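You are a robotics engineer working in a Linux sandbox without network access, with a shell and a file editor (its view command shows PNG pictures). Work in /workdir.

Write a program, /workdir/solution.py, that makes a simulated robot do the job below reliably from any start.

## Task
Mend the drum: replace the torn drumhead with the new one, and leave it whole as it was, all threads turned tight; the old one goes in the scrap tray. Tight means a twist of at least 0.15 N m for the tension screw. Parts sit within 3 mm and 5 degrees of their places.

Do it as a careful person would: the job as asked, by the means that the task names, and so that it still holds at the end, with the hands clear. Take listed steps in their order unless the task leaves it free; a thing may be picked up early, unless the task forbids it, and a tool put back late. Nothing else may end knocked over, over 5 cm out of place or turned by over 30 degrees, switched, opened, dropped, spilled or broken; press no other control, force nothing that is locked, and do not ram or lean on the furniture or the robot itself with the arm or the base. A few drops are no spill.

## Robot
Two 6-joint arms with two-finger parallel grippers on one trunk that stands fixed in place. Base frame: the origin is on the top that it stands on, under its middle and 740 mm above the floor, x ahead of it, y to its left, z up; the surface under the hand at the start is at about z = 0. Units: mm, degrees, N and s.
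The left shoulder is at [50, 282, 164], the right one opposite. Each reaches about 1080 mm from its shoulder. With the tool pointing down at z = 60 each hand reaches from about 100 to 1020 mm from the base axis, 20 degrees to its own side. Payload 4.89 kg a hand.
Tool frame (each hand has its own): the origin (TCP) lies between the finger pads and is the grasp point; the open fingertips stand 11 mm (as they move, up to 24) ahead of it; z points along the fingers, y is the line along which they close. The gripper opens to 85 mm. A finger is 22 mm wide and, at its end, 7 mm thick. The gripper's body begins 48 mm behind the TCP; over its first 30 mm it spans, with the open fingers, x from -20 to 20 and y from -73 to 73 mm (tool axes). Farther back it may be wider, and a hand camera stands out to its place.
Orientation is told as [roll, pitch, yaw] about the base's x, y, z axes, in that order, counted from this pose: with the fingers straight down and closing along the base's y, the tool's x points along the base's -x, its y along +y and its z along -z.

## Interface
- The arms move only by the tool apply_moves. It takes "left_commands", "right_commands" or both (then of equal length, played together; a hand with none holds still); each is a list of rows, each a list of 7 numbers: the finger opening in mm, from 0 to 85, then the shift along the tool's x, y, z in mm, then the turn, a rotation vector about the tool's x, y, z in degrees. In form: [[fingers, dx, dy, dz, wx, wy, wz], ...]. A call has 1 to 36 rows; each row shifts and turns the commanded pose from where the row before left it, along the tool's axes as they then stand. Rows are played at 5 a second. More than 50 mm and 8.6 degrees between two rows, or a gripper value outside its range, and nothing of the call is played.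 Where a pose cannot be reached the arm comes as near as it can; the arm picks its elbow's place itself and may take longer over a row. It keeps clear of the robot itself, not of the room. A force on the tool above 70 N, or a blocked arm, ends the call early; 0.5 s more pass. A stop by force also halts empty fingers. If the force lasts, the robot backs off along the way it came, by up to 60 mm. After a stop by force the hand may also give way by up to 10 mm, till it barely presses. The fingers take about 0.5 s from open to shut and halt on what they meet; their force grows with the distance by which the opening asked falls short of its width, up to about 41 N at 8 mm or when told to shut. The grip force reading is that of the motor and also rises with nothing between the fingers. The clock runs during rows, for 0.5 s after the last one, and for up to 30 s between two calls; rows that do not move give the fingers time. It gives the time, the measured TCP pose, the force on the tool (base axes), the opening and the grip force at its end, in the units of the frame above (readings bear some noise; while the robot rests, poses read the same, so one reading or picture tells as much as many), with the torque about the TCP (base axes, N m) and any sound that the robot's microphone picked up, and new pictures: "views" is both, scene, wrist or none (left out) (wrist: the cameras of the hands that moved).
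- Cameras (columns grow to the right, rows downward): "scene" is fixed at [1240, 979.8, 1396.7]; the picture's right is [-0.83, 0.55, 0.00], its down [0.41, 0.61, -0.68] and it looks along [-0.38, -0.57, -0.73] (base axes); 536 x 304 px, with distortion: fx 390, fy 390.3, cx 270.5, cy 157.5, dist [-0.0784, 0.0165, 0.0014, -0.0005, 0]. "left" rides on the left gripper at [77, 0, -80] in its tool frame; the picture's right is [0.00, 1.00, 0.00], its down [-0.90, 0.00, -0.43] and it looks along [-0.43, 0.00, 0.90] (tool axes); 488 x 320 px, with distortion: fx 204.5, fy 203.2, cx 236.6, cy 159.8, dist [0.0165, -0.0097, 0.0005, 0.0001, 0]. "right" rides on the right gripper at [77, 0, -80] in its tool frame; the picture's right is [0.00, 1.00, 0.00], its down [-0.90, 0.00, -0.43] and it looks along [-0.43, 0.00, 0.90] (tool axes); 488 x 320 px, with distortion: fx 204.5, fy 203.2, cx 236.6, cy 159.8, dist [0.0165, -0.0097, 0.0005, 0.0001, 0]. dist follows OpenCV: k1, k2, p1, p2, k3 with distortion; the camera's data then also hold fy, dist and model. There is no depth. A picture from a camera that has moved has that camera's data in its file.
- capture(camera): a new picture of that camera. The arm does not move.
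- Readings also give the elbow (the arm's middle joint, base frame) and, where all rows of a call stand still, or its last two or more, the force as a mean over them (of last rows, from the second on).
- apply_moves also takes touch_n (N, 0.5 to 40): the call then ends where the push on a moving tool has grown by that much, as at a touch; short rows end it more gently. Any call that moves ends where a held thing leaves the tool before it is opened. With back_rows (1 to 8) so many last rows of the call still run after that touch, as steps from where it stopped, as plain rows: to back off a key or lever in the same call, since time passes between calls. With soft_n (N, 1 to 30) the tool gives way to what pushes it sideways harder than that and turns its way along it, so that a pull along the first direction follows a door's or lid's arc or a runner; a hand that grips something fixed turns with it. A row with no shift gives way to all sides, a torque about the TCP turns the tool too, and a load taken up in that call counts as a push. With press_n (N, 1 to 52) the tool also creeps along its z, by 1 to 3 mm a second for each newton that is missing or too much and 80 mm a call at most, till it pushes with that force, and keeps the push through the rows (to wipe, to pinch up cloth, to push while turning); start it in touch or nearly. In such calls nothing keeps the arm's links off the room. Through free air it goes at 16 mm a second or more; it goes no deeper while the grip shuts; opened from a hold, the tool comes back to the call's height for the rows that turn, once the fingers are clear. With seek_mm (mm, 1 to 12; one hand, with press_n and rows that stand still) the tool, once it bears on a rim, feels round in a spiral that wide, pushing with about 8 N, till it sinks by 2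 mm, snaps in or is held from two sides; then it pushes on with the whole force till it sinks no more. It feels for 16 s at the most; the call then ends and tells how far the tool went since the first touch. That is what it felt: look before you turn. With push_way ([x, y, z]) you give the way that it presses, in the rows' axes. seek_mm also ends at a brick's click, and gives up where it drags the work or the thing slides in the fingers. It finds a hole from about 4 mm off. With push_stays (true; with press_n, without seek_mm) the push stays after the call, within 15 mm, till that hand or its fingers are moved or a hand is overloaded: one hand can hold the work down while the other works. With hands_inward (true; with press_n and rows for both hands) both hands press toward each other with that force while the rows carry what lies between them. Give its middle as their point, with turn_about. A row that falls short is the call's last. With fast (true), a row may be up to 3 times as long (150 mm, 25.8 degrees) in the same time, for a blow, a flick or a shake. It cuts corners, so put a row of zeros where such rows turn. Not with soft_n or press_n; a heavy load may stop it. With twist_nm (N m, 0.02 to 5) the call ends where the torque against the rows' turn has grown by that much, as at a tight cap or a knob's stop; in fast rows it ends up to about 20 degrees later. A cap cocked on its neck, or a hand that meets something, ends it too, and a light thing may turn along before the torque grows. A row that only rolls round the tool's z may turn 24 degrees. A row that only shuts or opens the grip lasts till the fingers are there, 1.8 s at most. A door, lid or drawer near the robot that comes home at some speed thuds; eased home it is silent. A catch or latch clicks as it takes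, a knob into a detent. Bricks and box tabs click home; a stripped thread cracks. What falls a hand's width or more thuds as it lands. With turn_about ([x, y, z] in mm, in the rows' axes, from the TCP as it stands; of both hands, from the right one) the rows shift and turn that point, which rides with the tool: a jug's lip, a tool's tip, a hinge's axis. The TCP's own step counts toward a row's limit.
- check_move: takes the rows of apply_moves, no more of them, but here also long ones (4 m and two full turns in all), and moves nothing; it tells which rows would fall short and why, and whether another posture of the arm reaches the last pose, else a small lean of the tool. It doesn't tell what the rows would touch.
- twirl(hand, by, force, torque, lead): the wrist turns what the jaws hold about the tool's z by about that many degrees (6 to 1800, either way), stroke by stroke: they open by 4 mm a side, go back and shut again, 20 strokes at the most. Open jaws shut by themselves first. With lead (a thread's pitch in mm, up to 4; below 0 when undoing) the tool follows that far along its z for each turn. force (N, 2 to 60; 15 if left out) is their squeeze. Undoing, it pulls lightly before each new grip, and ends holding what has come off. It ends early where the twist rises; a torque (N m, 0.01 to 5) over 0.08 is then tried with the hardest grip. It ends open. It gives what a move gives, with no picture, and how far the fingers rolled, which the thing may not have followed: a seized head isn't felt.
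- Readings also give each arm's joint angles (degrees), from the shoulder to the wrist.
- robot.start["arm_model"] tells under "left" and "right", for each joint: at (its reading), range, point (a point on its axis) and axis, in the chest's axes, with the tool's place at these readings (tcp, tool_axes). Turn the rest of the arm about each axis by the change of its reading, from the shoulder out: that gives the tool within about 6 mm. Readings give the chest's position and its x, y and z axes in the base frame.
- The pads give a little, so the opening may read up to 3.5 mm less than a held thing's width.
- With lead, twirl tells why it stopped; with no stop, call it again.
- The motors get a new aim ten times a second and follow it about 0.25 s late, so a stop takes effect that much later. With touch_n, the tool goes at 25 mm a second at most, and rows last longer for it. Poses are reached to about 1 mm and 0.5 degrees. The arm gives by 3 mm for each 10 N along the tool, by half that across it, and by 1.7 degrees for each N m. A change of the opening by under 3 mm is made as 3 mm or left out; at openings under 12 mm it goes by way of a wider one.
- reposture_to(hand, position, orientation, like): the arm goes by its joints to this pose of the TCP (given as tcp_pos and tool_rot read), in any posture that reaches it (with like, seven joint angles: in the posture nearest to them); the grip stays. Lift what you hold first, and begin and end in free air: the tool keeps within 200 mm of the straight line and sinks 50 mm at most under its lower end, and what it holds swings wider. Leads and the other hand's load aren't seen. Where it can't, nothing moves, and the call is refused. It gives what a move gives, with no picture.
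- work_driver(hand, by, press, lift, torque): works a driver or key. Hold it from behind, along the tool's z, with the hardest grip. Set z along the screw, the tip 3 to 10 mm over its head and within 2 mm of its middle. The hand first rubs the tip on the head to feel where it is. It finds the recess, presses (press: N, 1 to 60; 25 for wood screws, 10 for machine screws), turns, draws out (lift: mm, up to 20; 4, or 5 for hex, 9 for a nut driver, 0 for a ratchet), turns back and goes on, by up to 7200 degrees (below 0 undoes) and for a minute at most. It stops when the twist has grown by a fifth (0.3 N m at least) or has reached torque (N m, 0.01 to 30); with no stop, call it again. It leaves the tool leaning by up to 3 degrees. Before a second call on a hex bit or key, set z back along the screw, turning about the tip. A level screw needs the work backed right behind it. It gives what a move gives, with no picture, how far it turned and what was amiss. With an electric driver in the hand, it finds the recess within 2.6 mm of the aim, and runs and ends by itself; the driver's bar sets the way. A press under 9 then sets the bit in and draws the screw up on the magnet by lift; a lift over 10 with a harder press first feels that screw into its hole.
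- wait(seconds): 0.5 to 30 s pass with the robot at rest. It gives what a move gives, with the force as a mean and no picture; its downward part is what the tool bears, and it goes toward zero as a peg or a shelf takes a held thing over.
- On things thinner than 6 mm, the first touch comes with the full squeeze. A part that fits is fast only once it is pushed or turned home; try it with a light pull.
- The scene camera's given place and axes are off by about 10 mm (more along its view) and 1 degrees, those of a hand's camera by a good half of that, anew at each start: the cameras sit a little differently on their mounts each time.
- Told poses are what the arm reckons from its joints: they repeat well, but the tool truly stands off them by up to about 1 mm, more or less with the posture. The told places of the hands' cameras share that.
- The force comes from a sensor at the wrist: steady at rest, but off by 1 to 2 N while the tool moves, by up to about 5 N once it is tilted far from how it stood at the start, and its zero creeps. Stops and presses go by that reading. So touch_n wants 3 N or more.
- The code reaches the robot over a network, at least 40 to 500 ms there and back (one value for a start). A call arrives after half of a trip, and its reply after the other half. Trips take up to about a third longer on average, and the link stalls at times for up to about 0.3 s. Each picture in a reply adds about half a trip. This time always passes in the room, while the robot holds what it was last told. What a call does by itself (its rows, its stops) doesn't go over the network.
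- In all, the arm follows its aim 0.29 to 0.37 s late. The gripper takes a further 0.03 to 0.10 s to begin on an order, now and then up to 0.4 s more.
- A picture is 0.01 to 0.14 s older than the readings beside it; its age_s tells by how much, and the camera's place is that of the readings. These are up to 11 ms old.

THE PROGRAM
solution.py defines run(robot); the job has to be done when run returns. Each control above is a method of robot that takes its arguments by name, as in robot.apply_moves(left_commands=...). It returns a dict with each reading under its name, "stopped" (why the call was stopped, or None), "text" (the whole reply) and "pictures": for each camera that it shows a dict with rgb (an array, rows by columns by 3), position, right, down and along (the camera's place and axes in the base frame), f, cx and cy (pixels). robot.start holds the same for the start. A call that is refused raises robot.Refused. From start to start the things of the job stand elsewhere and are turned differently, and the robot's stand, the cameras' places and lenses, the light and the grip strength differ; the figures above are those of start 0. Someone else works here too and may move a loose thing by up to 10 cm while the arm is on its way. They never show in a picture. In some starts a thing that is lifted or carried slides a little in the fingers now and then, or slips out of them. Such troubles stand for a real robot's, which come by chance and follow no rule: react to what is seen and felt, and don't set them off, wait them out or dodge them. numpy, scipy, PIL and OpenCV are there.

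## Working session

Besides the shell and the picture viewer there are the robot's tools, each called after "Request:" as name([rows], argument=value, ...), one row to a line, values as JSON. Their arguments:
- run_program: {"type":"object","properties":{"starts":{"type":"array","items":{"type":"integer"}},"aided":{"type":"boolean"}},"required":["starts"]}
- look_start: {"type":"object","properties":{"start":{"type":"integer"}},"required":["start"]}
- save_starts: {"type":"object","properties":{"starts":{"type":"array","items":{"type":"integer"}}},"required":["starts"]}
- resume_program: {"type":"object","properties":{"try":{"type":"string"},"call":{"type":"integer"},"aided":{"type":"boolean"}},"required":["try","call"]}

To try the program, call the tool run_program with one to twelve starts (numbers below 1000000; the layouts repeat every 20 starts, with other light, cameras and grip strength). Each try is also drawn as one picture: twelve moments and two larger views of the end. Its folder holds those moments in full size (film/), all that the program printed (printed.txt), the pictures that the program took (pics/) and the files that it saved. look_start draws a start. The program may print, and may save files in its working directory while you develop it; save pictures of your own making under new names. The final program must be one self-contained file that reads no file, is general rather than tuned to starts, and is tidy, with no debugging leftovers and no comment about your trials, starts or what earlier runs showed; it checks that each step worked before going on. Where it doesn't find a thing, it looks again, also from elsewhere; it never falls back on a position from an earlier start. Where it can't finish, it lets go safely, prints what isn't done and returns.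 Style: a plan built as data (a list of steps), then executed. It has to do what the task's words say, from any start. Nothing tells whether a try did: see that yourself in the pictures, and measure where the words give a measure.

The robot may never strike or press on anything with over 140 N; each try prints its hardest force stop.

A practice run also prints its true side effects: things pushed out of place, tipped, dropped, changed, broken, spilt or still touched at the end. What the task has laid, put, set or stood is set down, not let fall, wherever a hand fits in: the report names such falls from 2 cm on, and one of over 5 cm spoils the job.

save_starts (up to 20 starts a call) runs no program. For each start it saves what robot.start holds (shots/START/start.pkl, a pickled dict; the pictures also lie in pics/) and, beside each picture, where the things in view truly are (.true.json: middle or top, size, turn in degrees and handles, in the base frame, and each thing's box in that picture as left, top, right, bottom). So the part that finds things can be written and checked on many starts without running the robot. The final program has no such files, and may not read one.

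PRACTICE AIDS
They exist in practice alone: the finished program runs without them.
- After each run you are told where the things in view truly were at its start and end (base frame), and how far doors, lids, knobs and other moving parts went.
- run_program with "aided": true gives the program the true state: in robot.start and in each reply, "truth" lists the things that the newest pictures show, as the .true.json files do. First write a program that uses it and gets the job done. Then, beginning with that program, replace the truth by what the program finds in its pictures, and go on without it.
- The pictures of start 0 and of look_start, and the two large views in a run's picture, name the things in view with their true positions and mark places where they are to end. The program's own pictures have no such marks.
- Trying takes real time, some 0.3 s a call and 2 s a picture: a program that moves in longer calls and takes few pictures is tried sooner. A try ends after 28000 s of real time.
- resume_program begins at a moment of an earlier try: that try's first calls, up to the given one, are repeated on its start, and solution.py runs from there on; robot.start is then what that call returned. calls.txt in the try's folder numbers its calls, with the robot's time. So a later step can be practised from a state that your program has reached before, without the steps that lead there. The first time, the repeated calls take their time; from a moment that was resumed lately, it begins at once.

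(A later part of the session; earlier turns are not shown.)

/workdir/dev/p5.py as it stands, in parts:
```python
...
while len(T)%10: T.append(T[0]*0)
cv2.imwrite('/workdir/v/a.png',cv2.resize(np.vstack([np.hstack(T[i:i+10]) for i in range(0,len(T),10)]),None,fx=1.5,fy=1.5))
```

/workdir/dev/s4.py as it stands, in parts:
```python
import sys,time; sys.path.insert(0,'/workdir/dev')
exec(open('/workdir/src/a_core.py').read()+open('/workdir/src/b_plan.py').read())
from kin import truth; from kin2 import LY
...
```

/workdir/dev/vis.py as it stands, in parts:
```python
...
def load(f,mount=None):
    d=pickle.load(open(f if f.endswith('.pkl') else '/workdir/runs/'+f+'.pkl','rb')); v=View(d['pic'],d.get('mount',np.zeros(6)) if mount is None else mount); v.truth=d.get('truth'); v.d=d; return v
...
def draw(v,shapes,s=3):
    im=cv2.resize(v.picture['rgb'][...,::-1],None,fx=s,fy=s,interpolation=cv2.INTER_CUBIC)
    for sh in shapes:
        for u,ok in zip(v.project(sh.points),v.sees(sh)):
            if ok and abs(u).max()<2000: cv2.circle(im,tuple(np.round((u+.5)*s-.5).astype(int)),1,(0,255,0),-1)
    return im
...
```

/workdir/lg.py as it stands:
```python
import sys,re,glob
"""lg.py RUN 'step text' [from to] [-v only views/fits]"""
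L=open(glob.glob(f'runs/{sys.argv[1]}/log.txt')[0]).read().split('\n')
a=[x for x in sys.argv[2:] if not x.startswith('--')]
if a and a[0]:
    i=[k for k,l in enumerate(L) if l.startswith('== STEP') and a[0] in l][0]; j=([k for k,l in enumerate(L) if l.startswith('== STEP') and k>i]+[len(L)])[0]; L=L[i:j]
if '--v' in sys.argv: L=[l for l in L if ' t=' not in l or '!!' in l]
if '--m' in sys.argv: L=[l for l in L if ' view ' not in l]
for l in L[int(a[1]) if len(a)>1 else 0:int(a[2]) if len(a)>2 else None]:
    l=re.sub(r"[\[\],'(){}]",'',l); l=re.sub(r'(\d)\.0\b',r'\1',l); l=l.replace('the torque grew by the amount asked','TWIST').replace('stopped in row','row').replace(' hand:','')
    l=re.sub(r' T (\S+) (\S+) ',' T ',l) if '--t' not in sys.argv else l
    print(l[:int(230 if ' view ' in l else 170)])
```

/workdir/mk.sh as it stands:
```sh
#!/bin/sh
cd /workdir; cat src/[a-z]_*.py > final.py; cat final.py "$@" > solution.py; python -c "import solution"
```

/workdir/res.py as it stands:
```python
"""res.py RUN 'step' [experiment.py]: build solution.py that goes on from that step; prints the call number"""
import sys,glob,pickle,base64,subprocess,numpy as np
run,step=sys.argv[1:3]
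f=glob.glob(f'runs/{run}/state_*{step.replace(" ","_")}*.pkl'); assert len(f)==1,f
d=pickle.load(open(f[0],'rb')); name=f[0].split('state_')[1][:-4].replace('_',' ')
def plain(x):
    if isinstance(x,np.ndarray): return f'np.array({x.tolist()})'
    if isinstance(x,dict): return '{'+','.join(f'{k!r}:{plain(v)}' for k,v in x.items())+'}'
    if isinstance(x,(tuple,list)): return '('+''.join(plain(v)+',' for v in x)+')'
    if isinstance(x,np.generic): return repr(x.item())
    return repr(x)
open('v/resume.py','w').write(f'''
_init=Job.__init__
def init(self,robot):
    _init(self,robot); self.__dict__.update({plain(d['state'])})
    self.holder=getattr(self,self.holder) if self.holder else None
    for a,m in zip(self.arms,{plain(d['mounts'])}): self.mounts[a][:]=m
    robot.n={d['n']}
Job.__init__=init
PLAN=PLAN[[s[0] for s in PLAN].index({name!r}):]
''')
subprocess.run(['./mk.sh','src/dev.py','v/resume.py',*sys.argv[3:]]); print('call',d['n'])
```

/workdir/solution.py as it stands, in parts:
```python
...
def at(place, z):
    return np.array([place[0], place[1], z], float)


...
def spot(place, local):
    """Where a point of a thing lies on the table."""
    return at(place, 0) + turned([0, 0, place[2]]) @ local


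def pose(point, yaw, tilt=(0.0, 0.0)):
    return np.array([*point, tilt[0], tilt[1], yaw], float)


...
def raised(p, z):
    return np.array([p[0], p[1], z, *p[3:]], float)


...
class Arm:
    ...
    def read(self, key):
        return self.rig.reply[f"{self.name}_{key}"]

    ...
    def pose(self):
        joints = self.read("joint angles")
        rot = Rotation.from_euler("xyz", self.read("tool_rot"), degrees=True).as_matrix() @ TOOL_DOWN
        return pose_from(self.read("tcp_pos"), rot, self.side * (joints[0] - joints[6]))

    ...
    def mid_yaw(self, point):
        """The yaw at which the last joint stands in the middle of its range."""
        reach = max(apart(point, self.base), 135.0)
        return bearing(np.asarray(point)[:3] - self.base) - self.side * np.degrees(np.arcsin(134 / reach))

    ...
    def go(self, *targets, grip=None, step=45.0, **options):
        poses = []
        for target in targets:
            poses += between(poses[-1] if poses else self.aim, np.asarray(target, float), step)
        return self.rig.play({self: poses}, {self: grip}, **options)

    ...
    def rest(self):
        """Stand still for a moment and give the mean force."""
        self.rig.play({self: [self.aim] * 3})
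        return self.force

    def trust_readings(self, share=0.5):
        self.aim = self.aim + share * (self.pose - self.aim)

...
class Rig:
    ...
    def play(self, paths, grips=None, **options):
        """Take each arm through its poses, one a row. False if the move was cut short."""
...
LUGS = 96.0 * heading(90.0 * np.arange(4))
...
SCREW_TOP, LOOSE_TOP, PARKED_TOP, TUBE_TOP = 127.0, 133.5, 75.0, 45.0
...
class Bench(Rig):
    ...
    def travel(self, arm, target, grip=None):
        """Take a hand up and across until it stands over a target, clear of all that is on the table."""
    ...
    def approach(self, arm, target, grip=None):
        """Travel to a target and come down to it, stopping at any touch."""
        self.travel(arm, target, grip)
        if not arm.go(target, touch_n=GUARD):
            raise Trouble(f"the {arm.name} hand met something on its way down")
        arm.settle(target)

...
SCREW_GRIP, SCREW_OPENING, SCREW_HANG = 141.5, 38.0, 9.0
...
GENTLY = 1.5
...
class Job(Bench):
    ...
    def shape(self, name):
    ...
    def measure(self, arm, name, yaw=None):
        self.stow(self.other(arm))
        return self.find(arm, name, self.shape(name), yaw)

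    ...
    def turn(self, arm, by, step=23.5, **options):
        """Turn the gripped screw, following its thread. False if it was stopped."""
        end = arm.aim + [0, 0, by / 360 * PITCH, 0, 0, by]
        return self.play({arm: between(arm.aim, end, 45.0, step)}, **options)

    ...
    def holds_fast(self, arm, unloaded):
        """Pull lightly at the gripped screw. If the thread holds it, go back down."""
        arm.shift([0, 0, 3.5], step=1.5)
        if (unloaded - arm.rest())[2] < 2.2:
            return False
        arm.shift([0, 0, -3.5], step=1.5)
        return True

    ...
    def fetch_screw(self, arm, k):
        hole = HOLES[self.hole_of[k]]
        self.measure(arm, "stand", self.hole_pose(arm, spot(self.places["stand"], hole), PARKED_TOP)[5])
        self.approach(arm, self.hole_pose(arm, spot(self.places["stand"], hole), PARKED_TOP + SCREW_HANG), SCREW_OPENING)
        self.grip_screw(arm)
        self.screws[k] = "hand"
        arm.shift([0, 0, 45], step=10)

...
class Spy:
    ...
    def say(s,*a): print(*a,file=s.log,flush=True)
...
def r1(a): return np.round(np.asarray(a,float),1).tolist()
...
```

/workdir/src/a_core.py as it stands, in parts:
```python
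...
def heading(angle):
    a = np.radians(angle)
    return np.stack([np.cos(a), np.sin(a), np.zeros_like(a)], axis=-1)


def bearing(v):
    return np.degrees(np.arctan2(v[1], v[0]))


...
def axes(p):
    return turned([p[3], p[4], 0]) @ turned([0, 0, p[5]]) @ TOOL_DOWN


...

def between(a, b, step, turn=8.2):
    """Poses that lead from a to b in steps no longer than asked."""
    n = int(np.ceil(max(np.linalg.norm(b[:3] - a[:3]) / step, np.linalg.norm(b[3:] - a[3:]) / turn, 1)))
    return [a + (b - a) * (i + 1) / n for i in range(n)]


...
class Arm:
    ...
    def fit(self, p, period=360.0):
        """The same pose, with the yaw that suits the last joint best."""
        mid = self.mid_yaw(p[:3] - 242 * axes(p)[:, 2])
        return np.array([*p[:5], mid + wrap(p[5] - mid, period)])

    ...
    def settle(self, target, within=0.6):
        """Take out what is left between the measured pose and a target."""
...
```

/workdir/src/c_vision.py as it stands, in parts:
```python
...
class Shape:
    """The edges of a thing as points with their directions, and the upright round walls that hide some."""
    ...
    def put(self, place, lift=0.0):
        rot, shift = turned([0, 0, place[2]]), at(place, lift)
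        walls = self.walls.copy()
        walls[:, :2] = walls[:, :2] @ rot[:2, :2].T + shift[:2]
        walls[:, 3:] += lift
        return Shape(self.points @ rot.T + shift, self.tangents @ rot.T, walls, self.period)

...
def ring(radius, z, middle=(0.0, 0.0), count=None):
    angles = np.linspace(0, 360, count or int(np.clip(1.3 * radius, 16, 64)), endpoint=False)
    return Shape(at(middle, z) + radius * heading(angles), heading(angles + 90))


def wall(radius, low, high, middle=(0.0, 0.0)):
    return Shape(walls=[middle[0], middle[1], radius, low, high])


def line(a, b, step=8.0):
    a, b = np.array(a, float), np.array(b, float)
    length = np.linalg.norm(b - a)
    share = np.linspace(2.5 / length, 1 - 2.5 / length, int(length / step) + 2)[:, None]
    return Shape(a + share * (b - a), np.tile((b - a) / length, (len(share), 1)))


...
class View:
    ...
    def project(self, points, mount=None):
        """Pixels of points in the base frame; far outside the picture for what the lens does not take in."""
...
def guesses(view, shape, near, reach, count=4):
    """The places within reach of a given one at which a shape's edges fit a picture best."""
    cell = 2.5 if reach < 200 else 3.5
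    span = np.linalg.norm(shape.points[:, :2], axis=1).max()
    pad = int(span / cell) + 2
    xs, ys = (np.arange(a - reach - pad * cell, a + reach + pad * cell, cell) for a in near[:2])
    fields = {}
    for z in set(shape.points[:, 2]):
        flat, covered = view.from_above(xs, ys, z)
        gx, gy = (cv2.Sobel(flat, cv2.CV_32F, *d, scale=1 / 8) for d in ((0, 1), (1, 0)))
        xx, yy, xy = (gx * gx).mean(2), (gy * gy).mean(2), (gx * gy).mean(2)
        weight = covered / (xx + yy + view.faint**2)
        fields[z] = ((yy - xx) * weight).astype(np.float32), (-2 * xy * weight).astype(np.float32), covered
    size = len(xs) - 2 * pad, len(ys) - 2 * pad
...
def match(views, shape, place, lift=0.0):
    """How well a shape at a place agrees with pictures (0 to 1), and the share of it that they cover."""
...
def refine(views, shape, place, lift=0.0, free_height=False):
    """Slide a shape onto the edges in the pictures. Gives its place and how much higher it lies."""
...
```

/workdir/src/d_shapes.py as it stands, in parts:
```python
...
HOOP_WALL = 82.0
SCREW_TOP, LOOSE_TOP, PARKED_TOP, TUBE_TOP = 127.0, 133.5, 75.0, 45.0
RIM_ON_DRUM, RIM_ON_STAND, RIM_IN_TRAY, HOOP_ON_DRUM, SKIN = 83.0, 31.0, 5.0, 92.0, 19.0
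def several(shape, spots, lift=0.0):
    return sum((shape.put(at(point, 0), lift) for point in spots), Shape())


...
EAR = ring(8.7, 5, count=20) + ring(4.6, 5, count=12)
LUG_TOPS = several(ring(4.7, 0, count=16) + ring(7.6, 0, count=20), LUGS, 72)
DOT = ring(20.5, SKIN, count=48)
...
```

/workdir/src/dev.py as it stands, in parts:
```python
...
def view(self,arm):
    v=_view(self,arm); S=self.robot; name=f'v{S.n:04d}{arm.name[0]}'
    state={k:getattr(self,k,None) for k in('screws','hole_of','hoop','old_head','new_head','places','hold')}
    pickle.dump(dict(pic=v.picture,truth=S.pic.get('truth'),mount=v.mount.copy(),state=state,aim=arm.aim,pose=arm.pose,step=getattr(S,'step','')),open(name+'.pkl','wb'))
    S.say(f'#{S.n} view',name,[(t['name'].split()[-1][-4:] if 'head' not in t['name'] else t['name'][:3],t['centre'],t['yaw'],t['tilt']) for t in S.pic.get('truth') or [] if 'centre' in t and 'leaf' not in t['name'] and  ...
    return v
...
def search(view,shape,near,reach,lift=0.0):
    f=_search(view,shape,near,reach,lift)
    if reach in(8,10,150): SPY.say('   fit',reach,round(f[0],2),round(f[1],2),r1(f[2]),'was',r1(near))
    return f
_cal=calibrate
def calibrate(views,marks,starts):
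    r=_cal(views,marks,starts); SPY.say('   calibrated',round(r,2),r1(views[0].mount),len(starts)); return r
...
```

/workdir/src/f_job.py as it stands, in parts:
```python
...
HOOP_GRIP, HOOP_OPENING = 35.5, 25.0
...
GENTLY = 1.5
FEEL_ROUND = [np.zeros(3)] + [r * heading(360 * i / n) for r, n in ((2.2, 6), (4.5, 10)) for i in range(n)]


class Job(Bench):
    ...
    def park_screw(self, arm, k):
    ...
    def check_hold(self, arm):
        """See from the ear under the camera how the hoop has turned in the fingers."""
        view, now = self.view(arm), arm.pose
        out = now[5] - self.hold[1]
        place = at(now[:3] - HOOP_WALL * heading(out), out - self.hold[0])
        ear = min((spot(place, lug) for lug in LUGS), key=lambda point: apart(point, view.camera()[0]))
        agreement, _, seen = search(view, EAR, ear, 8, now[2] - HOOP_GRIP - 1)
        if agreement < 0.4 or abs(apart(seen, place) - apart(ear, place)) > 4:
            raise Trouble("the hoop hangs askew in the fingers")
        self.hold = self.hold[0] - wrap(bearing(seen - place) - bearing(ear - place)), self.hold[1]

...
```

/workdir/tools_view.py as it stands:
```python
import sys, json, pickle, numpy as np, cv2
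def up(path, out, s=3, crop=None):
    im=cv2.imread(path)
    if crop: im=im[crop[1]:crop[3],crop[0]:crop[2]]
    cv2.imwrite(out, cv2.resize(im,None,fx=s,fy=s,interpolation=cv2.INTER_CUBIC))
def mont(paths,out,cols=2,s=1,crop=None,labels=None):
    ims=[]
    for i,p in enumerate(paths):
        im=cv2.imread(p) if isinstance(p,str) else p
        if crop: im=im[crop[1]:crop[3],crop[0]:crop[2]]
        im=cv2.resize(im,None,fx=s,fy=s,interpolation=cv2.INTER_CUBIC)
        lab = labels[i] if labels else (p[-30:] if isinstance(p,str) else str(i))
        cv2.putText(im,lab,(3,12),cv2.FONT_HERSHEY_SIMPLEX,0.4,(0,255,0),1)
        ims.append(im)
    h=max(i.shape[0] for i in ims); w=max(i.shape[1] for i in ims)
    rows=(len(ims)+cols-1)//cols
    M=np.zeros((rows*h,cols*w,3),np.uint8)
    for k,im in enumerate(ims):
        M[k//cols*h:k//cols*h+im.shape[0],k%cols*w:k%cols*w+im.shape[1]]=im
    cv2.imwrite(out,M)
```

```bash
cd /workdir; python lg.py 020_start0 'put the hoop back' | sed -E 's/ (crew|tand|tray|tor) [-0-9 ]+//g' | grep -E "view|fit|!!|TOUCH" | cut -c1-140; python lg.py 020_start0 'experiment' | sed -E 's/ (crew|tand|tray|tor) [-0-9 ]+//g' | awk '/OFFSET/{c=0} {c++; if (c<9 || /view/) print}' | cut -c1-120 | head -75
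```

```text
#296 view v0296l drum 575 -74 50 91 0 new 576 -73 92 104 0 hoop 229 270 10 91 0crew 537 55 41 -54 1crew 490 62 41 -63 2tand 466 66 23 81 0
   fit 150 0.63 1 575.4 -73.1 -44.2 was 577.2 -74.1 -44.9
#298 view v0298l drum 575 -74 50 91 0 new 576 -73 92 104 0 hoop 229 270 10 91 0crew 537 55 41 -54 1crew 490 62 41 -63 2tray 468 286 14 83 0
   fit 150 0.68 1 229.6 270.4 -44.5 was 229 271.2 -44.3
#304 view v0304l drum 575 -74 50 91 0 new 576 -73 92 104 0 hoop 576 -73 203 90 2crew 537 55 41 -54 1crew 490 62 41 -63 2tand 466 66 23 81 0
   fit 8 0.23 1 643.4 -136.4 0 was 643.1 -141.2 0
!! TROUBLE Troublethe hoop hangs askew in the fingers
#310 t=716.3 l 311 271 35.8 0 -0.1 90.3 F -1.1 -0.9 0.2 T 0 o 4.8 38.3 touch_n: 5 row 13 left TOUCH
#313 view v0313l drum 575 -74 50 91 0 new 576 -73 92 104 0 hoop 229 271 10 90 0crew 537 55 41 -54 1crew 490 62 41 -63 2tray 468 286 14 83 0
   fit 150 0.67 1 228.8 271.4 -44.9 was 229.6 270.4 -44.5
#315 view v0315l drum 575 -74 50 91 0 new 576 -73 92 104 0 hoop 229 271 10 90 0crew 537 55 41 -54 1crew 490 62 41 -63 2tand 466 66 23 81 0
   fit 150 0.65 1 575.6 -73.2 -44.4 was 575.4 -73.1 -44.2
#317 view v0317l drum 575 -74 50 91 0 new 576 -73 92 104 0 hoop 229 271 10 90 0crew 537 55 41 -54 1crew 490 62 41 -63 2tray 468 286 14 83 0
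   fit 150 0.67 1 229 271.6 -44.8 was 228.8 271.4 -44.9
#324 view v0324l drum 575 -74 50 91 0 new 576 -73 92 104 0 hoop 575 -73 202 90 1crew 537 55 41 -54 1crew 490 62 41 -63 2tand 466 66 23 81 0
   fit 8 0.6 1 642.7 -140.8 0 was 643.2 -141 0
#328 t=756.5 l 657.3 -72 127.6 0.2 0.2 90.8 F -0.8 -0.5 0.6 T 0 o 4.8 38.3 touch_n: 5 row 19 left TOUCH
#331 view v0331l drum 575 -74 50 91 0 new 576 -73 92 104 0 hoop 575 -73 102 90 0crew 537 55 41 -54 1crew 490 62 41 -63 2tand 466 66 23 81 0
   fit 150 0.7 1 575.2 -72.6 -44.8 was 575.6 -73.2 -44.4
== STEP experiment call 331 
#332 t=766 l 460.2 30.2 231.3 0.2 0 -99.2 F 0 -0.6 1.3 T -0.01 o 24.8 0 
#333 view v0333l drum 575 -74 50 91 0 new 576 -73 92 104 0 hoop 575 -73 102 90 0crew 537 55 41 -54 1crew 490 62 41 -63 2
   fit 150 0.73 1 466.7 66.5 -9.2 was 466.9 65.9 -9.6
#334 t=768 l 397.2 77.2 230.7 0 -0.1 -99.1 F -0.2 -0.5 1.5 T 0 o 37.9 0 
#335 t=774.6 l 396.4 77.4 84 -0.2 0 -99.1 F -0.3 -0.6 1.5 T 0.01 o 37.9 0 touch_n: 5
#336 t=775.5 l 397.9 77.7 84.2 -0.2 0 -99.1 F -0.1 -0.8 1.5 T 0.01 o 37.9 0 
#337 t=776.9 l 397.8 77.7 84.3 -0.2 0 -99.1 F -0.43 -0.78 2.06 T -0.01 o 24.4 41 
#340 view v0340l drum 575 -74 50 91 0 new 576 -73 92 104 0 hoop 575 -73 102 90 0crew 538 54 41 -55 2crew 491 62 41 -62 1
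== OFFSET 0 0
#344 t=794.4 l 643.6 -140.8 144.6 0.1 -0.2 -34.6 F -0.3 -0.8 0.2 T 0.01 o 24 41.5 touch_n: 3.5 row 28 left TOUCH
#345 t=795.7 l 643.7 -140.4 149.3 0 -0.1 -34.6 F -0.4 -0.2 0.1 T -0.01 o 24 40.9 
#346 t=797 l 643.8 -140.4 149.2 0 -0.1 -34.6 F -0.52 -0.39 0.26 T -0.02 o 24 40.5 
#347 t=798.9 l 643.7 -140.6 142.6 0.1 -0.1 -34.6 F 1.4 -1.7 -1.6 T 0.01 o 24 40.7 touch_n: 3.5 row 6 left TOUCH
#348 t=799.9 l 644.1 -140.8 142.9 0 0 -34.6 F -1.4 0.3 0.5 T 0 o 24 41 
#349 t=801.4 l 644.1 -140.8 142.6 0.1 -0.1 -34.6 F -0.4 0 1.2 T 0.01 o 24 40.8 touch_n: 3.5 row 3 left TOUCH
#350 t=802.9 l 644.8 -140.3 142.1 0.2 0 -124.3 F 1.2 -0.9 1.7 T 0.02 o 24 41.1 
#360 view v0360l drum 576 -75 50 91 0 new 576 -74 92 104 0 hoop 576 -73 102 90 0crew 538 54 41 -55 2crew 491 62 41 -62 1
== OFFSET 1.5 0
#364 t=830.5 l 645.3 -141.4 142.2 0 0.1 -34.1 F -0.6 -0.5 0.9 T 0.01 o 24 40.2 touch_n: 3.5 row 30 left TOUCH
#365 t=831.9 l 645.5 -141.4 146.2 -0.1 0.1 -34.2 F -0.2 -0.7 0.7 T 0 o 24 41.1 
#366 t=833.2 l 645.5 -141.4 145.9 -0.1 0.1 -34.2 F -0.39 -0.58 0.61 T -0.01 o 24 41 
#367 t=835 l 645.5 -141.5 142.3 -0.1 0.1 -34.2 F 0.3 -0.7 1.6 T -0.01 o 24 40.6 touch_n: 3.5 row 5 left TOUCH
#368 t=836.6 l 646 -141.3 142.1 0.1 0.2 -124.1 F 3.4 -3.4 0.6 T 0.02 o 24 40.7 
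#369 t=837.9 l 645.1 -141.1 143 0.2 0.2 -124 F -1 0 -5.4 T -0.02 o 24 41 
#370 t=839.3 l 645 -141 143.4 0.2 0.2 -123.9 F -1.08 0.14 -6.39 T -0.02 o 24 40.8 
#378 view v0378l drum 577 -75 50 91 0 new 577 -75 92 105 0 hoop 577 -74 102 91 0crew 538 54 41 -55 2crew 491 62 41 -62 1
== OFFSET -1.5 0
#382 t=864.2 l 644.8 -141.9 141.9 0.1 -0.1 -34.2 F 2.5 -4 -0.7 T 0 o 24 40.2 touch_n: 3.5 row 30 left TOUCH
#383 t=865.1 l 644.8 -142 141.8 0.1 -0.1 -34.2 F 0.1 -1.6 -1.7 T 0 o 24 41.4 
#384 t=866.5 l 644.8 -142 141.8 0.1 -0.1 -34.2 F -0.8 -0.9 1.1 T 0 o 24 40.5 touch_n: 3.5 row 2 left TOUCH
#385 t=867.4 l 644.6 -142.2 141.8 0.1 -0.2 -34.2 F 2.9 -1.7 0.4 T -0.01 o 24 40.7 
#386 t=868.8 l 644.6 -142.2 141.8 0.1 -0.1 -34.2 F 0.7 -1.1 1.3 T 0.01 o 24 40.4 touch_n: 3.5 row 2 left TOUCH
#387 t=870.1 l 644 -142.3 145.1 0.1 0 -34.2 F -0.2 -0.7 0.1 T 0 o 24 40.2 
#388 t=871.4 l 644 -142.5 145.5 0.1 -0.1 -34.2 F -0.29 -0.71 0.47 T 0 o 24 40.8 
#396 view v0396l drum 576 -76 50 91 0 new 577 -75 92 104 0 hoop 577 -75 102 90 0crew 538 54 41 -55 2crew 491 62 41 -62 1
== OFFSET 0 2.5
#400 t=895.9 l 644.1 -140.2 145.7 -0.3 -0.4 -34.3 F 0.1 -3 0.7 T 0 o 24 41 touch_n: 3.5 row 29 left TOUCH
#401 t=896.8 l 644.1 -140.1 146 -0.2 -0.2 -34.3 F -0.7 -0.8 1.4 T 0 o 24 40 
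#402 t=898.6 l 644.9 -141.6 141.7 0 -0.1 -34.3 F 0.6 -2.7 0.7 T 0.02 o 24 40.9 touch_n: 3.5 row 5 left TOUCH
#403 t=899.5 l 644.9 -141.6 141.7 0 -0.1 -34.3 F 0.8 -2.3 0 T 0.02 o 24 41.1 
#404 t=901.1 l 644.9 -141.6 141.6 0 -0.1 -34.3 F 0.3 -1 1.4 T 0.01 o 24 41.3 touch_n: 3.5 row 2 left TOUCH
#405 t=902 l 644.9 -141.7 141.6 0 0 -34.3 F -3 1.7 1.7 T 0.02 o 24 40.6 
#406 t=903.4 l 644.9 -141.6 141.6 0 -0.1 -34.3 F -0.8 -0.7 1.4 T 0.02 o 24 40.8 touch_n: 3.5 row 2 left TOUCH
#420 view v0420l drum 577 -76 50 91 0 new 578 -76 92 104 0 hoop 578 -75 102 91 0crew 538 54 41 -55 2crew 491 62 41 -62 1
== OFFSET 0 -2.5
#424 t=933.4 l 646.6 -144.2 169.7 0.1 -0.2 -34 F -0.4 -0.5 0.4 T 0.01 o 24 40.8 touch_n: 3.5 row 13 left TOUCH
#425 t=934.8 l 646.4 -144.4 173.3 0.1 -0.2 -34 F -0.3 -0.1 0.5 T 0 o 24 40.7 
#426 t=936.1 l 646.4 -144.5 173.3 0.1 -0.2 -34 F -0.24 -0.31 0.27 T -0.01 o 24 41 
#427 t=939.8 l 646.4 -144.6 218.5 0.1 -0.2 -34 F -0.7 -1.1 0 T -0.01 o 24 40.9 touch_n: 5
#428 t=941.2 l 605.7 -92.5 284.9 -0.4 0.3 -34 F -0.3 -0.6 0.9 T 0 o 24 40.6 
#429 view v0429l drum 577 -76 50 91 0 new 579 -77 92 104 0 hoop 579 -76 102 90 0crew 538 54 41 -55 2crew 491 62 41 -62 1
   fit 150 0.69 0.99 578.9 -75.9 -44.9 was 578.3 -74.6 -44.6
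== OFFSET 2.5 2.5
#433 t=949.8 l 649.7 -141.7 171.1 0.2 0.2 -34.5 F -0.1 -0.1 1 T 0.01 o 24 41.1 touch_n: 3.5 row 11 left TOUCH
#434 t=951.1 l 649.8 -141.7 174.8 0.2 0.1 -34.5 F -0.2 0 0.4 T 0 o 24 40.3 
#435 t=952.4 l 649.7 -141.7 174.6 0.2 0.2 -34.5 F -0.44 -0.04 0.37 T 0 o 24 41.1 
#436 t=956.1 l 649.2 -141.7 219.3 0.2 0.2 -34.5 F -0.4 -0.8 0.2 T 0 o 24 41.4 touch_n: 5
#437 t=957.5 l 604.7 -93.3 283.6 -0.4 -0.3 -34.5 F -0.3 0.1 0.6 T 0.01 o 24 40.9 
#438 view v0438l drum 577 -76 50 91 0 new 579 -77 92 104 0 hoop 579 -76 102 90 0crew 538 54 41 -55 2crew 491 62 41 -62 1
   fit 150 0.7 0.98 578.7 -75.6 -44.8 was 578.9 -75.9 -44.9
== OFFSET -2.5 -2.5
#442 t=969.9 l 644.5 -145.3 145.7 0.4 0 -34.5 F -0.1 0.2 1.1 T 0 o 24 40.7 touch_n: 3.5 row 29 left TOUCH
#443 t=970.8 l 645 -144.7 145.3 0.2 0 -34.5 F -0.3 -0.7 1 T 0.01 o 24 41.1 
#444 t=973.2 l 645.1 -145.4 141.4 0.1 -0.1 -34.6 F -0.5 -0.5 1.3 T 0.01 o 24 40.9 touch_n: 3.5 row 5 left TOUCH
#445 t=974.5 l 645.1 -144.6 145.5 0.1 -0.1 -34.6 F -0.1 -1.1 0 T 0 o 24 40.7 
#446 t=975.8 l 645.1 -144.9 144.8 0.1 -0.1 -34.6 F -0.68 -0.24 0.43 T 0 o 24 40.9 
#447 t=977.3 l 645.2 -145.1 141.5 0.1 -0.1 -34.6 F -0.7 -0.3 3.6 T 0 o 24 40.8 touch_n: 3.5
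#448 t=978.9 l 646.6 -144.9 141.3 0.2 0 -124.1 F 2.8 -2.9 5.1 T 0.04 o 24 41.1 
#458 view v0458l drum 578 -78 50 90 0 new 579 -77 92 103 0 hoop 578 -76 102 89 0crew 538 54 41 -55 2crew 491 62 41 -62 1
== OFFSET -2.5 2.5
#465 t=1009 l 642.7 -142.3 146.9 0.2 0 -34.5 F -0.8 -0.5 1.2 T 0 o 24 41.3 touch_n: 3.5 row 28 left TOUCH
#466 t=1010.3 l 642.6 -142.6 150.4 0.2 0 -34.5 F -1.4 -0.9 0.5 T 0 o 24 40.7 
#467 t=1011.6 l 642.6 -142.6 150.3 0.2 0 -34.5 F -1.18 -0.71 0.39 T 0 o 24 40.7 
#468 t=1013.4 l 643 -142.3 147 0.2 0 -34.5 F -0.6 -0.6 1.8 T 0 o 24 40.8 touch_n: 3.5 row 6 left TOUCH
```

```bash
cd /workdir/dev; cat > p6.py <<'E'
from vis import *
ims=[]
for n,e in(('v0304l',(643.1,-141.2,0)),('v0324l',(643.2,-141,0))):
    v=load('020_start0/'+n); z=v.d['pose'][2]-HOOP_GRIP-1
    ims.append(draw(v,[EAR.put(e,z)],5)[100:700,1000:1800])
    for g in guesses(v,EAR.put([0,0,0],z),np.array(e,float),8): print(n,g,refine([v],EAR,g,z)[0],match([v],EAR,refine([v],EAR,g,z)[0],z))
    print(refine([v],EAR,np.array(e,float),z),match([v],EAR,refine([v],EAR,np.array(e,float),z)[0],z))
cv2.imwrite('/workdir/v/a.png',np.hstack(ims))
E
python p6.py
```

```text
v0304l [ 642.6 -139.2    0. ] [ 643.43 -136.38    0.  ] (0.2349580131463056, 1.0)
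(array([ 643.25, -140.77,    0.  ]), np.float64(194.1)) (0.6283854003462851, 1.0)
v0324l [ 642.7 -141.5    0. ] [ 642.73 -140.84    0.  ] (0.6005697805531713, 1.0)
(array([ 642.75, -140.84,    0.  ]), np.float64(192.9)) (0.5999539251449337, 1.0)
```

View /workdir/v/a.png

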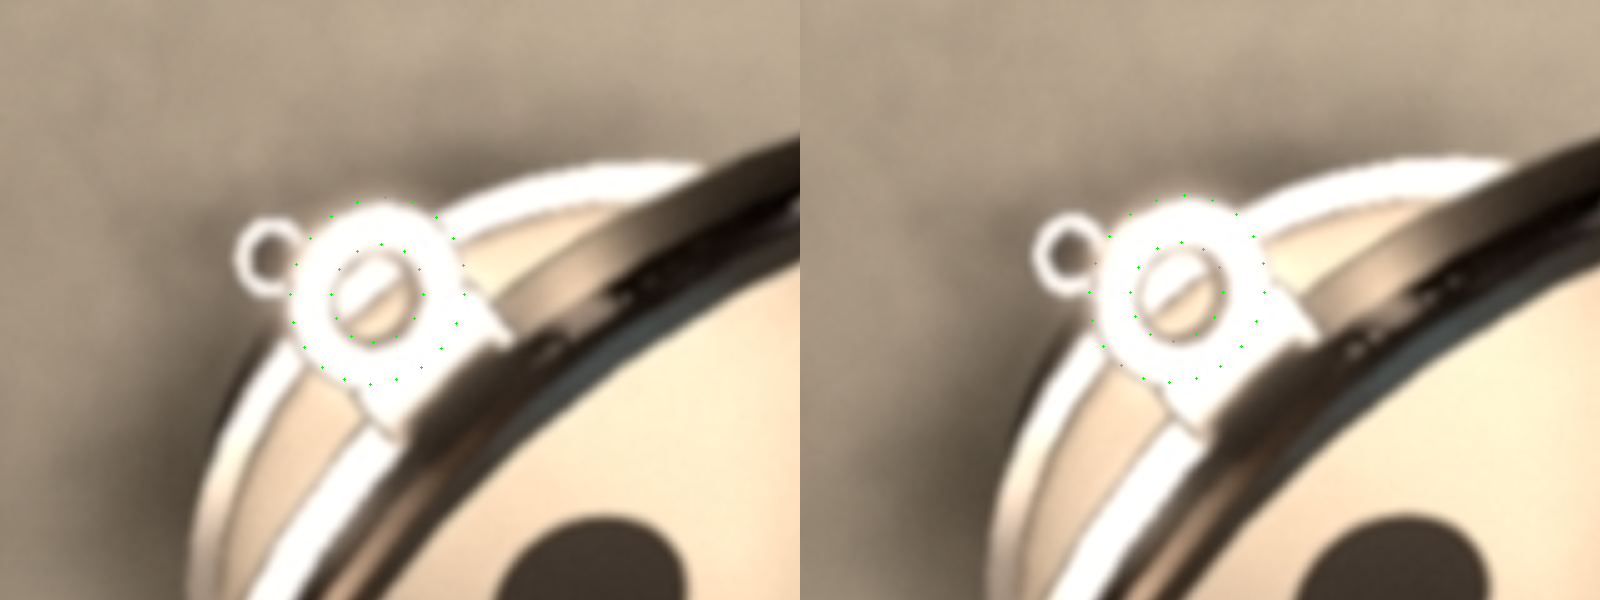

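```bash
cd /workdir; cat > ed.py <<'E'
def sub(f,a,b,n=1):
    f='/workdir/src/'+f; s=open(f).read(); assert s.count(a)>=1,(f,a); open(f,'w').write(s.replace(a,b) if n==0 else s.replace(a,b,n))
def span(f,a,b,new):
    f='/workdir/src/'+f; s=open(f).read(); i=s.index(a); j=s.index(b,i); open(f,'w').write(s[:i]+new+s[j:])
E
python - <<'E'
from ed import *
sub('c_vision.py','''    cell = 2.5 if reach < 200 else 3.5
    span = np.linalg.norm(shape.points[:, :2], axis=1).max()
''','''    span = np.linalg.norm(shape.points[:, :2], axis=1).max()
    cell = min(2.5 if reach < 200 else 3.5, span / 8)
''')
E
cat > dev/e16.py <<'E'

def experiment(self):
    k=2; arm=self.left; S=self.robot
    self.fetch_screw(arm,k); self.measure(arm,'drum')
    for dx,dy in((0,0),(1.5,0),(-1.5,0),(0,2.5),(0,-2.5),(2.5,0),(-2.5,0),(2.5,2.5),(-2.5,-2.5),(-2.5,2.5),(2.5,-2.5),(0,0)):
        point=spot(self.places['drum'],LUGS[k]); floor=LOOSE_TOP+SCREW_HANG
        above=pose(at(point,floor+42)+[dx,dy,0],arm.mid_yaw(point)+150)
        self.approach(arm,above); unloaded=arm.rest(); zs=[]
        S.say('== OFFSET',dx,dy); 
        arm.go(raised(arm.aim, floor - 3), step=GENTLY, touch_n=3.5); zs.append(arm.pose[2]-floor)
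        if zs[-1]>20:
            self.play({arm:[arm.aim-[0,0,0,0,0,a] for a in(15,30,45,30,15,0,15,30,15,0)]},press_n=4); arm.trust_readings(1.); zs.append(arm.pose[2]-floor)
            if zs[-1]<24: arm.go(raised(arm.aim, floor - 3), step=GENTLY, touch_n=3.5); zs.append(arm.pose[2]-floor)
        h=None; n=0
        if zs[-1]<20:
            self.turn(arm,-200,press_n=4,twist_nm=.1); arm.trust_readings(1.); zs.append(arm.pose[2]-floor); F=arm.force-unloaded
            h=self.holds_fast(arm,unloaded)
            if h:
                self.turn(arm,190)
                for n in range(4):
                    self.turn(arm,30)
                    if not self.holds_fast(arm,unloaded): break
                else: print('stuck'); return
        print((dx,dy),'depth',r1(zs),'F',r1(F) if h is not None else '','holds',h,'back',n*30+220,r1(self.places['drum']))
        arm.go(arm.aim+[0,0,45,0,0,0],step=3,touch_n=5)
        self.measure(arm,'drum')
PLAN=[('experiment',experiment)]
E
python res.py 020_start0 'experiment' dev/e16.py; sed -i 's/^PLAN=PLAN.*//' solution.py; grep -n "^ *33[01]\b" runs/020_start0/calls.txt | head; head -5 runs/020_start0/calls.txt
```

```text
call 331
330:330 759.8 s apply_moves
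331:331 759.9 s capture
1 1.5 s apply_moves
2 1.6 s capture
3 2.7 s capture
4 5.1 s apply_moves
5 5.2 s captureTraceback (most recent call last):
  File "<string>", line 1, in <module>
    import solution
  File "/workdir/solution.py", line 1343, in <module>
    PLAN=PLAN[[s[0] for s in PLAN].index('experiment'):]
              ~~~~~~~~~~~~~~~~~~~~~~~~~~^^^^^^^^^^^^^^
ValueError: 'experiment' is not in list
```

Request:
resume_program(try="020_start0", call=331, aided=true)

```text
start 0: the program ran to its end; ended at 1107 s after 141 calls; force stops 0; side effects: tom thumb screw0 is still touched; picture: runs/021_start0/film.png
truly, at the start (base frame, mm): small drum middle [576.0, -76.0, 50.0], turned 91.0 degrees; new drumhead middle [446.0, -312.0, 40.0], turned 84.0 degrees; drum hoop middle [576.0, -76.0, 102.0], turned 91.0 degrees; tension screw middle [506.0, -9.0, 94.0], turned 91.0 degrees; tension screw middle [509.0, -145.0, 94.0], turned 91.0 degrees; tension screw middle [645.0, -142.0, 94.0], turned 91.0 degrees; tension screw middle [642.0, -6.0, 94.0], turned 91.0 degrees; torn drumhead middle [576.0, -76.0, 92.0], turned 91.0 degrees; scrap tray top [468.0, 286.0, 5.0], turned 83.0 degrees; scrap tray middle [468.0, 286.0, 14.0], turned 83.0 degrees; screw stand middle [466.0, 64.0, 23.0], turned 81.0 degrees; drumhead stand middle [446.0, -312.0, 24.0], turned 84.0 degrees
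truly, at the end (base frame, mm): small drum middle [575.0, -73.0, 50.0], turned 91.0 degrees; new drumhead middle [575.0, -73.0, 92.0], turned 104.0 degrees; drum hoop middle [575.0, -73.0, 102.0], turned 91.0 degrees; tension screw middle [541.0, -76.0, 243.0], turned -130.0 degrees; tension screw middle [537.0, 55.0, 41.0], turned -54.0 degrees; tension screw middle [396.0, 78.0, 41.0], turned -54.0 degrees; tension screw middle [490.0, 62.0, 41.0], turned -62.0 degrees; torn drumhead middle [466.0, 288.0, 14.0], turned 100.0 degrees; scrap tray top [468.0, 286.0, 5.0], turned 83.0 degrees; screw stand middle [467.0, 66.0, 23.0], turned 81.0 degrees; drumhead stand middle [446.0, -312.0, 24.0], turned 84.0 degrees; drum leaflet middle [200.0, -75.0, 133.0], turned 90.0 degrees
(0, 0) depth [5.9, 3.8] F [-1.9, -2.1, 3.6] holds False back 220 [575.6, -72.5, -44.8]
(1.5, 0) depth [6.1, 5.2] F [-0.2, -0.1, 1.1] holds False back 220 [575.6, -72.5, -45.0]
(-1.5, 0) depth [6.0, 4.7] F [-1.1, -1.7, 3.1] holds False back 220 [576.2, -72.6, -45.6]
(0, 2.5) depth [29.9, 27.0] F  holds None back 220 [575.4, -72.4, -45.2]
(0, -2.5) depth [6.0, 4.9] F [-1.3, -0.6, 3.8] holds False back 220 [574.9, -71.5, -46.1]
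(2.5, 0) depth [29.9, 29.8] F  holds None back 220 [575.2, -71.9, -45.6]
(-2.5, 0) depth [6.0, 5.1] F [-0.8, -2.9, 3.1] holds False back 220 [575.3, -72.1, -45.7]
(2.5, 2.5) depth [29.9, 29.8] F  holds None back 220 [574.3, -71.3, -45.1]
(-2.5, -2.5) depth [4.2, 3.4] F [2.0, -1.3, 2.5] holds False back 220 [574.1, -71.7, -45.1]
(-2.5, 2.5) depth [29.9, 29.9] F  holds None back 220 [573.5, -72.6, -43.9]
(2.5, -2.5) depth [28.7, 22.1, -0.4, -2.1] F [-5.3, 3.7, 1.3] holds True back 220 [573.5, -72.5, -44.0]
(0, 0) depth [2.2, -2.1] F [2.2, 3.0, 3.2] holds True back 220 [575.3, -73.5, -43.9]
The drum is mended.
time 1106.5 calls 472 cpu 6
```

```bash
cd /workdir; python - <<'E'
from ed import *
sub('c_vision.py','''    span = np.linalg.norm(shape.points[:, :2], axis=1).max()
    cell = min(2.5 if reach < 200 else 3.5, span / 8)
''','''    cell = 2.5 if reach < 200 else 3.5
    span = np.linalg.norm(shape.points[:, :2], axis=1).max()
''')
sub('c_vision.py','''def calibrate(''','''def pinpoint(view, shape, near, lift=0.0):
    """The best fit of a small shape within a few mm of a point: (agreement, place)."""
    places = [refine([view], shape, at(near, 0) + offset, lift)[0] for offset in ROUND_ABOUT]
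    return max(((np.prod(match([view], shape, place, lift)), place) for place in places), key=lambda fit: fit[0])


def calibrate(''')
sub('a_core.py','''def between(a, b''','''ROUND_ABOUT = [np.zeros(3)] + [r * heading(360 * i / n) for r, n in ((2.2, 6), (4.5, 10)) for i in range(n)]


def between(a, b''')
sub('f_job.py','FEEL_ROUND = [np.zeros(3)] + [r * heading(360 * i / n) for r, n in ((2.2, 6), (4.5, 10)) for i in range(n)]\n','')
sub('f_job.py','FEEL_ROUND','ROUND_ABOUT',0)
sub('f_job.py','agreement, _, seen = search(view, EAR, ear, 8, now[2] - HOOP_GRIP - 1)','agreement, seen = pinpoint(view, EAR, ear, now[2] - HOOP_GRIP - 1)')
sub('d_shapes.py','LUG_TOPS = several(ring(4.7, 0, count=16) + ring(7.6, 0, count=20), LUGS, 72)','''LUG = ring(4.7, 0, count=16) + ring(7.6, 0, count=20)
LUG_TOPS = several(LUG, LUGS, LUG_TOP)
TIP_END = np.linspace(-70, 70, 9)
TIP = (Shape(2.4 * heading(TIP_END), heading(TIP_END + 90))
       + line((0, 2.4, -2), (0, 2.4, 18), 3) + line((0, -2.4, -2), (0, -2.4, 18), 3))''')
sub('d_shapes.py','SCREW_TOP, LOOSE_TOP, PARKED_TOP, TUBE_TOP = 127.0, 133.5, 75.0, 45.0','''SCREW_LENGTH = 67.0
SCREW_TOP, LOOSE_TOP, PARKED_TOP = 127.0, 133.5, 75.0
TUBE_TOP, LUG_TOP, EAR_TOP = 45.0, 72.0, 97.0''')
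sub('dev.py','_cal=calibrate','''_pin=pinpoint
def pinpoint(view,shape,near,lift=0.0):
    f=_pin(view,shape,near,lift); SPY.say('   pin',len(shape.points),round(f[0],2),r1(f[1][:2]),'off',r1(f[1][:2]-near[:2])); return f
_cal=calibrate''')
E
cat > dev/e16.py <<'E'

def experiment(self):
    arm=self.left; S=self.robot
    for k in (2,0,1,3):
      self.fetch_screw(arm,k); self.measure(arm,'drum'); drum=self.places['drum']
      for rep,side in enumerate((0,60,-80)):
        point=spot(drum,LUGS[k]); out=bearing(point-drum)
        yaw=arm.fit(pose(point,out+180+side))[5]
        if yaw<arm.mid_yaw(point)-100: continue
        arm.go(raised(arm.aim,230))
        self.travel(arm,pose(at(drum,230)+(50-25)*heading(yaw+180),yaw)); v=self.view(arm); now=arm.pose
        nominal=now[:3]+axes(now)@[0,0,76]
        a,t=pinpoint(v,TIP.put([0,0,now[5]]),nominal,nominal[2]); tip=(at(t,nominal[2])-now[:3])@axes(now)
        def tp(p,z,y): return pose(at(p,z)-axes(pose(p,y))@tip,y)
        self.approach(arm,tp(point,107,yaw)); v=self.view(arm)
        b,ear=pinpoint(v,EAR,point,92); c,lug=pinpoint(v,LUG+wall(9.2,20,60),ear,72)
        unloaded=arm.rest(); arm.settle(tp(ear,107,yaw)); zs=[]
        if arm.go(tp(ear,80,yaw),step=GENTLY,touch_n=3.5):
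            arm.settle(tp(lug,80,yaw)); arm.go(tp(lug,63,yaw),step=GENTLY,touch_n=3.5)
        zs.append(arm.pose[2]-142.5); h=None; n=0; F=arm.force-unloaded
        if zs[0]<10:
            for n in range(1,7):
                z=arm.pose[2]-76; p=arm.pose[:3]+axes(arm.pose)@tip
                arm.go(tp(p,z,arm.aim[5]-20*n),press_n=4); arm.trust_readings(1.); zs.append(arm.pose[2]-142.5)
                h=self.holds_fast(arm,unloaded)
                if h or arm.aim[5]-20*n-20<arm.mid_yaw(point)-160: break
                arm.go(raised(arm.aim,139), step=GENTLY, touch_n=3.5)
            m=0
            while h and m<12:
                m+=1; p=arm.pose[:3]+axes(arm.pose)@tip; arm.go(tp(p,p[2],arm.aim[5]+20))
                if not self.holds_fast(arm,unloaded): break
            if m==12: print('stuck'); return
        print(k,side,'tip',round(a,2),r1(tip[:2]),'ear',round(b,2),r1((ear-point)[:2]),'lug',round(c,2),r1((lug-point)[:2]),'depth',r1(zs),'F',r1(F),'holds',h,'turned',10*n*(n+1),'back',20*m if h else '')
        arm.go(arm.aim+[0,0,45,0,0,0],step=3,touch_n=5)
      self.park_screw(arm,k)
PLAN=[('experiment',experiment)]
E
python res.py 020_start0 'experiment' dev/e16.py 2>/dev/null; sed -i 's/^PLAN=PLAN.*//' solution.py; python -c "import solution"
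```

```text
call 331
```

Request:
resume_program(try="020_start0", call=331, aided=true)

```text
start 0: the program ran to its end; ended at 1124 s after 209 calls; force stops 0; side effects: none; picture: runs/022_start0/film.png
truly, at the start (base frame, mm): small drum middle [576.0, -76.0, 50.0], turned 91.0 degrees; new drumhead middle [446.0, -312.0, 40.0], turned 84.0 degrees; drum hoop middle [576.0, -76.0, 102.0], turned 91.0 degrees; tension screw middle [506.0, -9.0, 94.0], turned 91.0 degrees; tension screw middle [509.0, -145.0, 94.0], turned 91.0 degrees; tension screw middle [645.0, -142.0, 94.0], turned 91.0 degrees; tension screw middle [642.0, -6.0, 94.0], turned 91.0 degrees; torn drumhead middle [576.0, -76.0, 92.0], turned 91.0 degrees; scrap tray top [468.0, 286.0, 5.0], turned 83.0 degrees; scrap tray middle [468.0, 286.0, 14.0], turned 83.0 degrees; screw stand middle [466.0, 64.0, 23.0], turned 81.0 degrees; drumhead stand middle [446.0, -312.0, 24.0], turned 84.0 degrees
truly, at the end (base frame, mm): small drum middle [587.0, -85.0, 50.0], turned 89.0 degrees; new drumhead middle [587.0, -87.0, 92.0], turned 105.0 degrees; drum hoop middle [588.0, -88.0, 102.0], turned 90.0 degrees; tension screw middle [467.0, 86.0, 12.0], turned -115.0 degrees; tension screw middle [541.0, 52.0, 41.0], turned -54.0 degrees; tension screw middle [310.0, 45.0, 9.0], turned -169.0 degrees; tension screw middle [493.0, 58.0, 41.0], turned -62.0 degrees; torn drumhead middle [466.0, 288.0, 14.0], turned 100.0 degrees; scrap tray top [468.0, 286.0, 5.0], turned 83.0 degrees; screw stand middle [469.0, 60.0, 23.0], turned 83.0 degrees; drum leaflet middle [200.0, -75.0, 133.0], turned 90.0 degrees; scrap tray middle [468.0, 286.0, 14.0], turned 83.0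 degrees; drumhead stand middle [446.0, -312.0, 24.0], turned 84.0 degrees
2 0 tip 0.49 [0.4, -1.0] ear 0.53 [-1.5, 0.5] lug 0.48 [0.9, -5.1] depth [5.4, 5.4, 5.6, 5.4] F [-0.9, 0.3, 0.4] holds False turned 120 back 
2 60 tip 0.64 [-0.6, 0.5] ear 0.43 [0.1, -4.5] lug 0.54 [-0.9, -1.8] depth [0.7, 0.7] F [0.6, 0.2, 0.4] holds True turned 20 back 20
2 -80 tip 0.36 [0.1, -0.7] ear 0.29 [-2.2, -0.4] lug 0.61 [-1.5, -3.0] depth [0.8, 0.7] F [-3.3, 3.3, -1.1] holds True turned 20 back 20
experiment: the left arm has no clear way
2 0 tip 0.46 [0.2, -0.7] ear 0.45 [-1.5, 0.5] lug 0.58 [8.3, -10.0] depth [9.4, 8.4, 8.5, 8.5] F [-0.1, 1.1, -0.3] holds False turned 120 back 
2 60 tip 0.52 [-0.0, 4.5] ear 0.26 [1.7, -8.7] lug 0.43 [12.3, -6.8] depth [-3.4, -5.4, -6.4, -5.9, -6.4] F [0.8, 0.0, 0.1] holds False turned 200 back 
2 -80 tip 0.4 [14.4, -1.2] ear 0.31 [18.7, -14.4] lug 0.6 [14.0, -10.2] depth [27.1] F [-0.1, 0.4, 0.2] holds None turned 0 back 
experiment: the screw is not between the fingers
experiment: the screw is not between the fingers
Not done: experiment
time 1124.4 calls 540 cpu 8
```

```bash
cd /workdir; python lg.py 022_start0 '' | grep -E "view|pin|!!" | sed -E 's/ (crew|tand|tray|tor) [-0-9 ]+//g' | cut -c1-90 | head -32; cd dev; cat > p7.py <<'E'
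from vis import *
L=open('/workdir/runs/022_start0/log.txt').read().split('\n'); T=[];v=None;rows=[]
for l in L:
    m=re.search(r'view (v\d+[lr])',l)
    if m: v=load('022_start0/'+m.group(1)); continue
    m=re.search(r'pin (\d+) (\S+) \[(\S+), (\S+)\]',l)
    if m:
        n=int(m.group(1)); p=np.array([float(m.group(3)),float(m.group(4)),0]); now=v.d['pose']
        sh={len(TIP.points):TIP.put([0,0,now[5]]).put(p,now[2]-76),32:EAR.put(p,92),36:(LUG+wall(9.2,20,60)).put(p,72)}[n]
        c=v.project(sh.points).mean(0); im=draw(v,[sh],6); x,y=np.round(c*6).astype(int); T.append(im[y-130:y+130,x-130:x+130])
T=T[:12]
cv2.imwrite('/workdir/v/a.png',np.vstack([np.hstack(T[i::3]) for i in range(3)]))
E
python p7.py
```

```text
#333 view v0333l drum 575 -74 50 91 0 new 576 -73 92 104 0 hoop 575 -73 102 90 0crew 537 5
#340 view v0340l drum 575 -74 50 91 0 new 576 -73 92 104 0 hoop 575 -73 102 90 0crew 538 5
#343 view v0343l drum 575 -74 50 91 0 new 576 -73 92 104 0 hoop 575 -73 102 90 0crew 538 5
   pin 25 0.49 557.6 -55.2 off -1 -0.5
#347 view v0347l drum 575 -74 50 91 0 new 576 -73 92 104 0 hoop 575 -73 102 90 0crew 538 5
   pin 32 0.53 505.8 -4.5 off -1.5 0.5
   pin 36 0.48 508.3 -10.1 off 2.5 -5.7
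#369 view v0369l drum 575 -74 50 91 0 new 576 -75 92 104 0 hoop 577 -76 102 91 0crew 538 5
   pin 25 0.64 552.6 -79.4 off 0.4 0.7
#372 view v0372l drum 575 -74 50 91 0 new 576 -75 92 104 0 hoop 577 -76 102 91 0crew 538 5
   pin 32 0.43 507.4 -9.5 off 0.1 -4.5
   pin 36 0.54 506.4 -6.8 off -1 2.7
#392 view v0392l drum 575 -74 50 91 0 new 574 -73 92 104 0 hoop 575 -74 102 91 0crew 538 5
   pin 25 0.36 589.3 -50.9 off -0.5 0.5
#395 view v0395l drum 575 -74 50 91 0 new 574 -73 92 104 0 hoop 575 -74 102 91 0crew 538 5
   pin 32 0.29 505.1 -5.4 off -2.2 -0.4
   pin 36 0.61 505.9 -8 off 0.7 -2.6
#413 view v0413l drum 574 -74 50 91 0 new 574 -74 92 105 0 hoop 574 -74 102 91 0crew 538 5
#423 view v0423l drum 574 -74 50 91 0 new 574 -74 92 105 0 hoop 574 -74 102 91 0crew 538 5
#429 view v0429l drum 574 -74 50 91 0 new 574 -74 92 105 0 hoop 574 -74 102 91 0crew 539 5
!! TROUBLE Troublethe left arm has no clear way
#434 view v0434l drum 574 -74 50 91 0 new 574 -74 92 105 0 hoop 574 -74 102 91 0crew 539 5
#435 t=941.1 l 445 69.6 230.6 0.4 -0.1 -99.3 F -0.1 -0.4 1.5 T 0 o 37.6 0.1  !! heard: thu
#440 view v0440l drum 574 -74 50 91 0 new 574 -74 92 105 0 hoop 574 -74 102 91 0crew 540 5
#443 view v0443l drum 574 -74 50 91 0 new 574 -74 92 105 0 hoop 574 -74 102 91 0crew 540 5
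   pin 25 0.46 555.8 -56.6 off -0.6 -0.4
#447 view v0447l drum 574 -74 50 91 0 new 574 -74 92 105 0 hoop 574 -74 102 91 0crew 540 5
   pin 32 0.45 503.8 -6.2 off -1.5 0.5
   pin 36 0.58 513.6 -16.7 off 9.8 -10.5
#468 view v0468l drum 584 -82 50 89 0 new 584 -83 92 100 0 hoop 586 -83 102 85 0crew 540 5
   pin 25 0.52 548.6 -77.6 off -1.2 4.4
#471 view v0471l drum 584 -82 50 89 0 new 584 -83 92 100 0 hoop 586 -83 102 85 0crew 540 5
```

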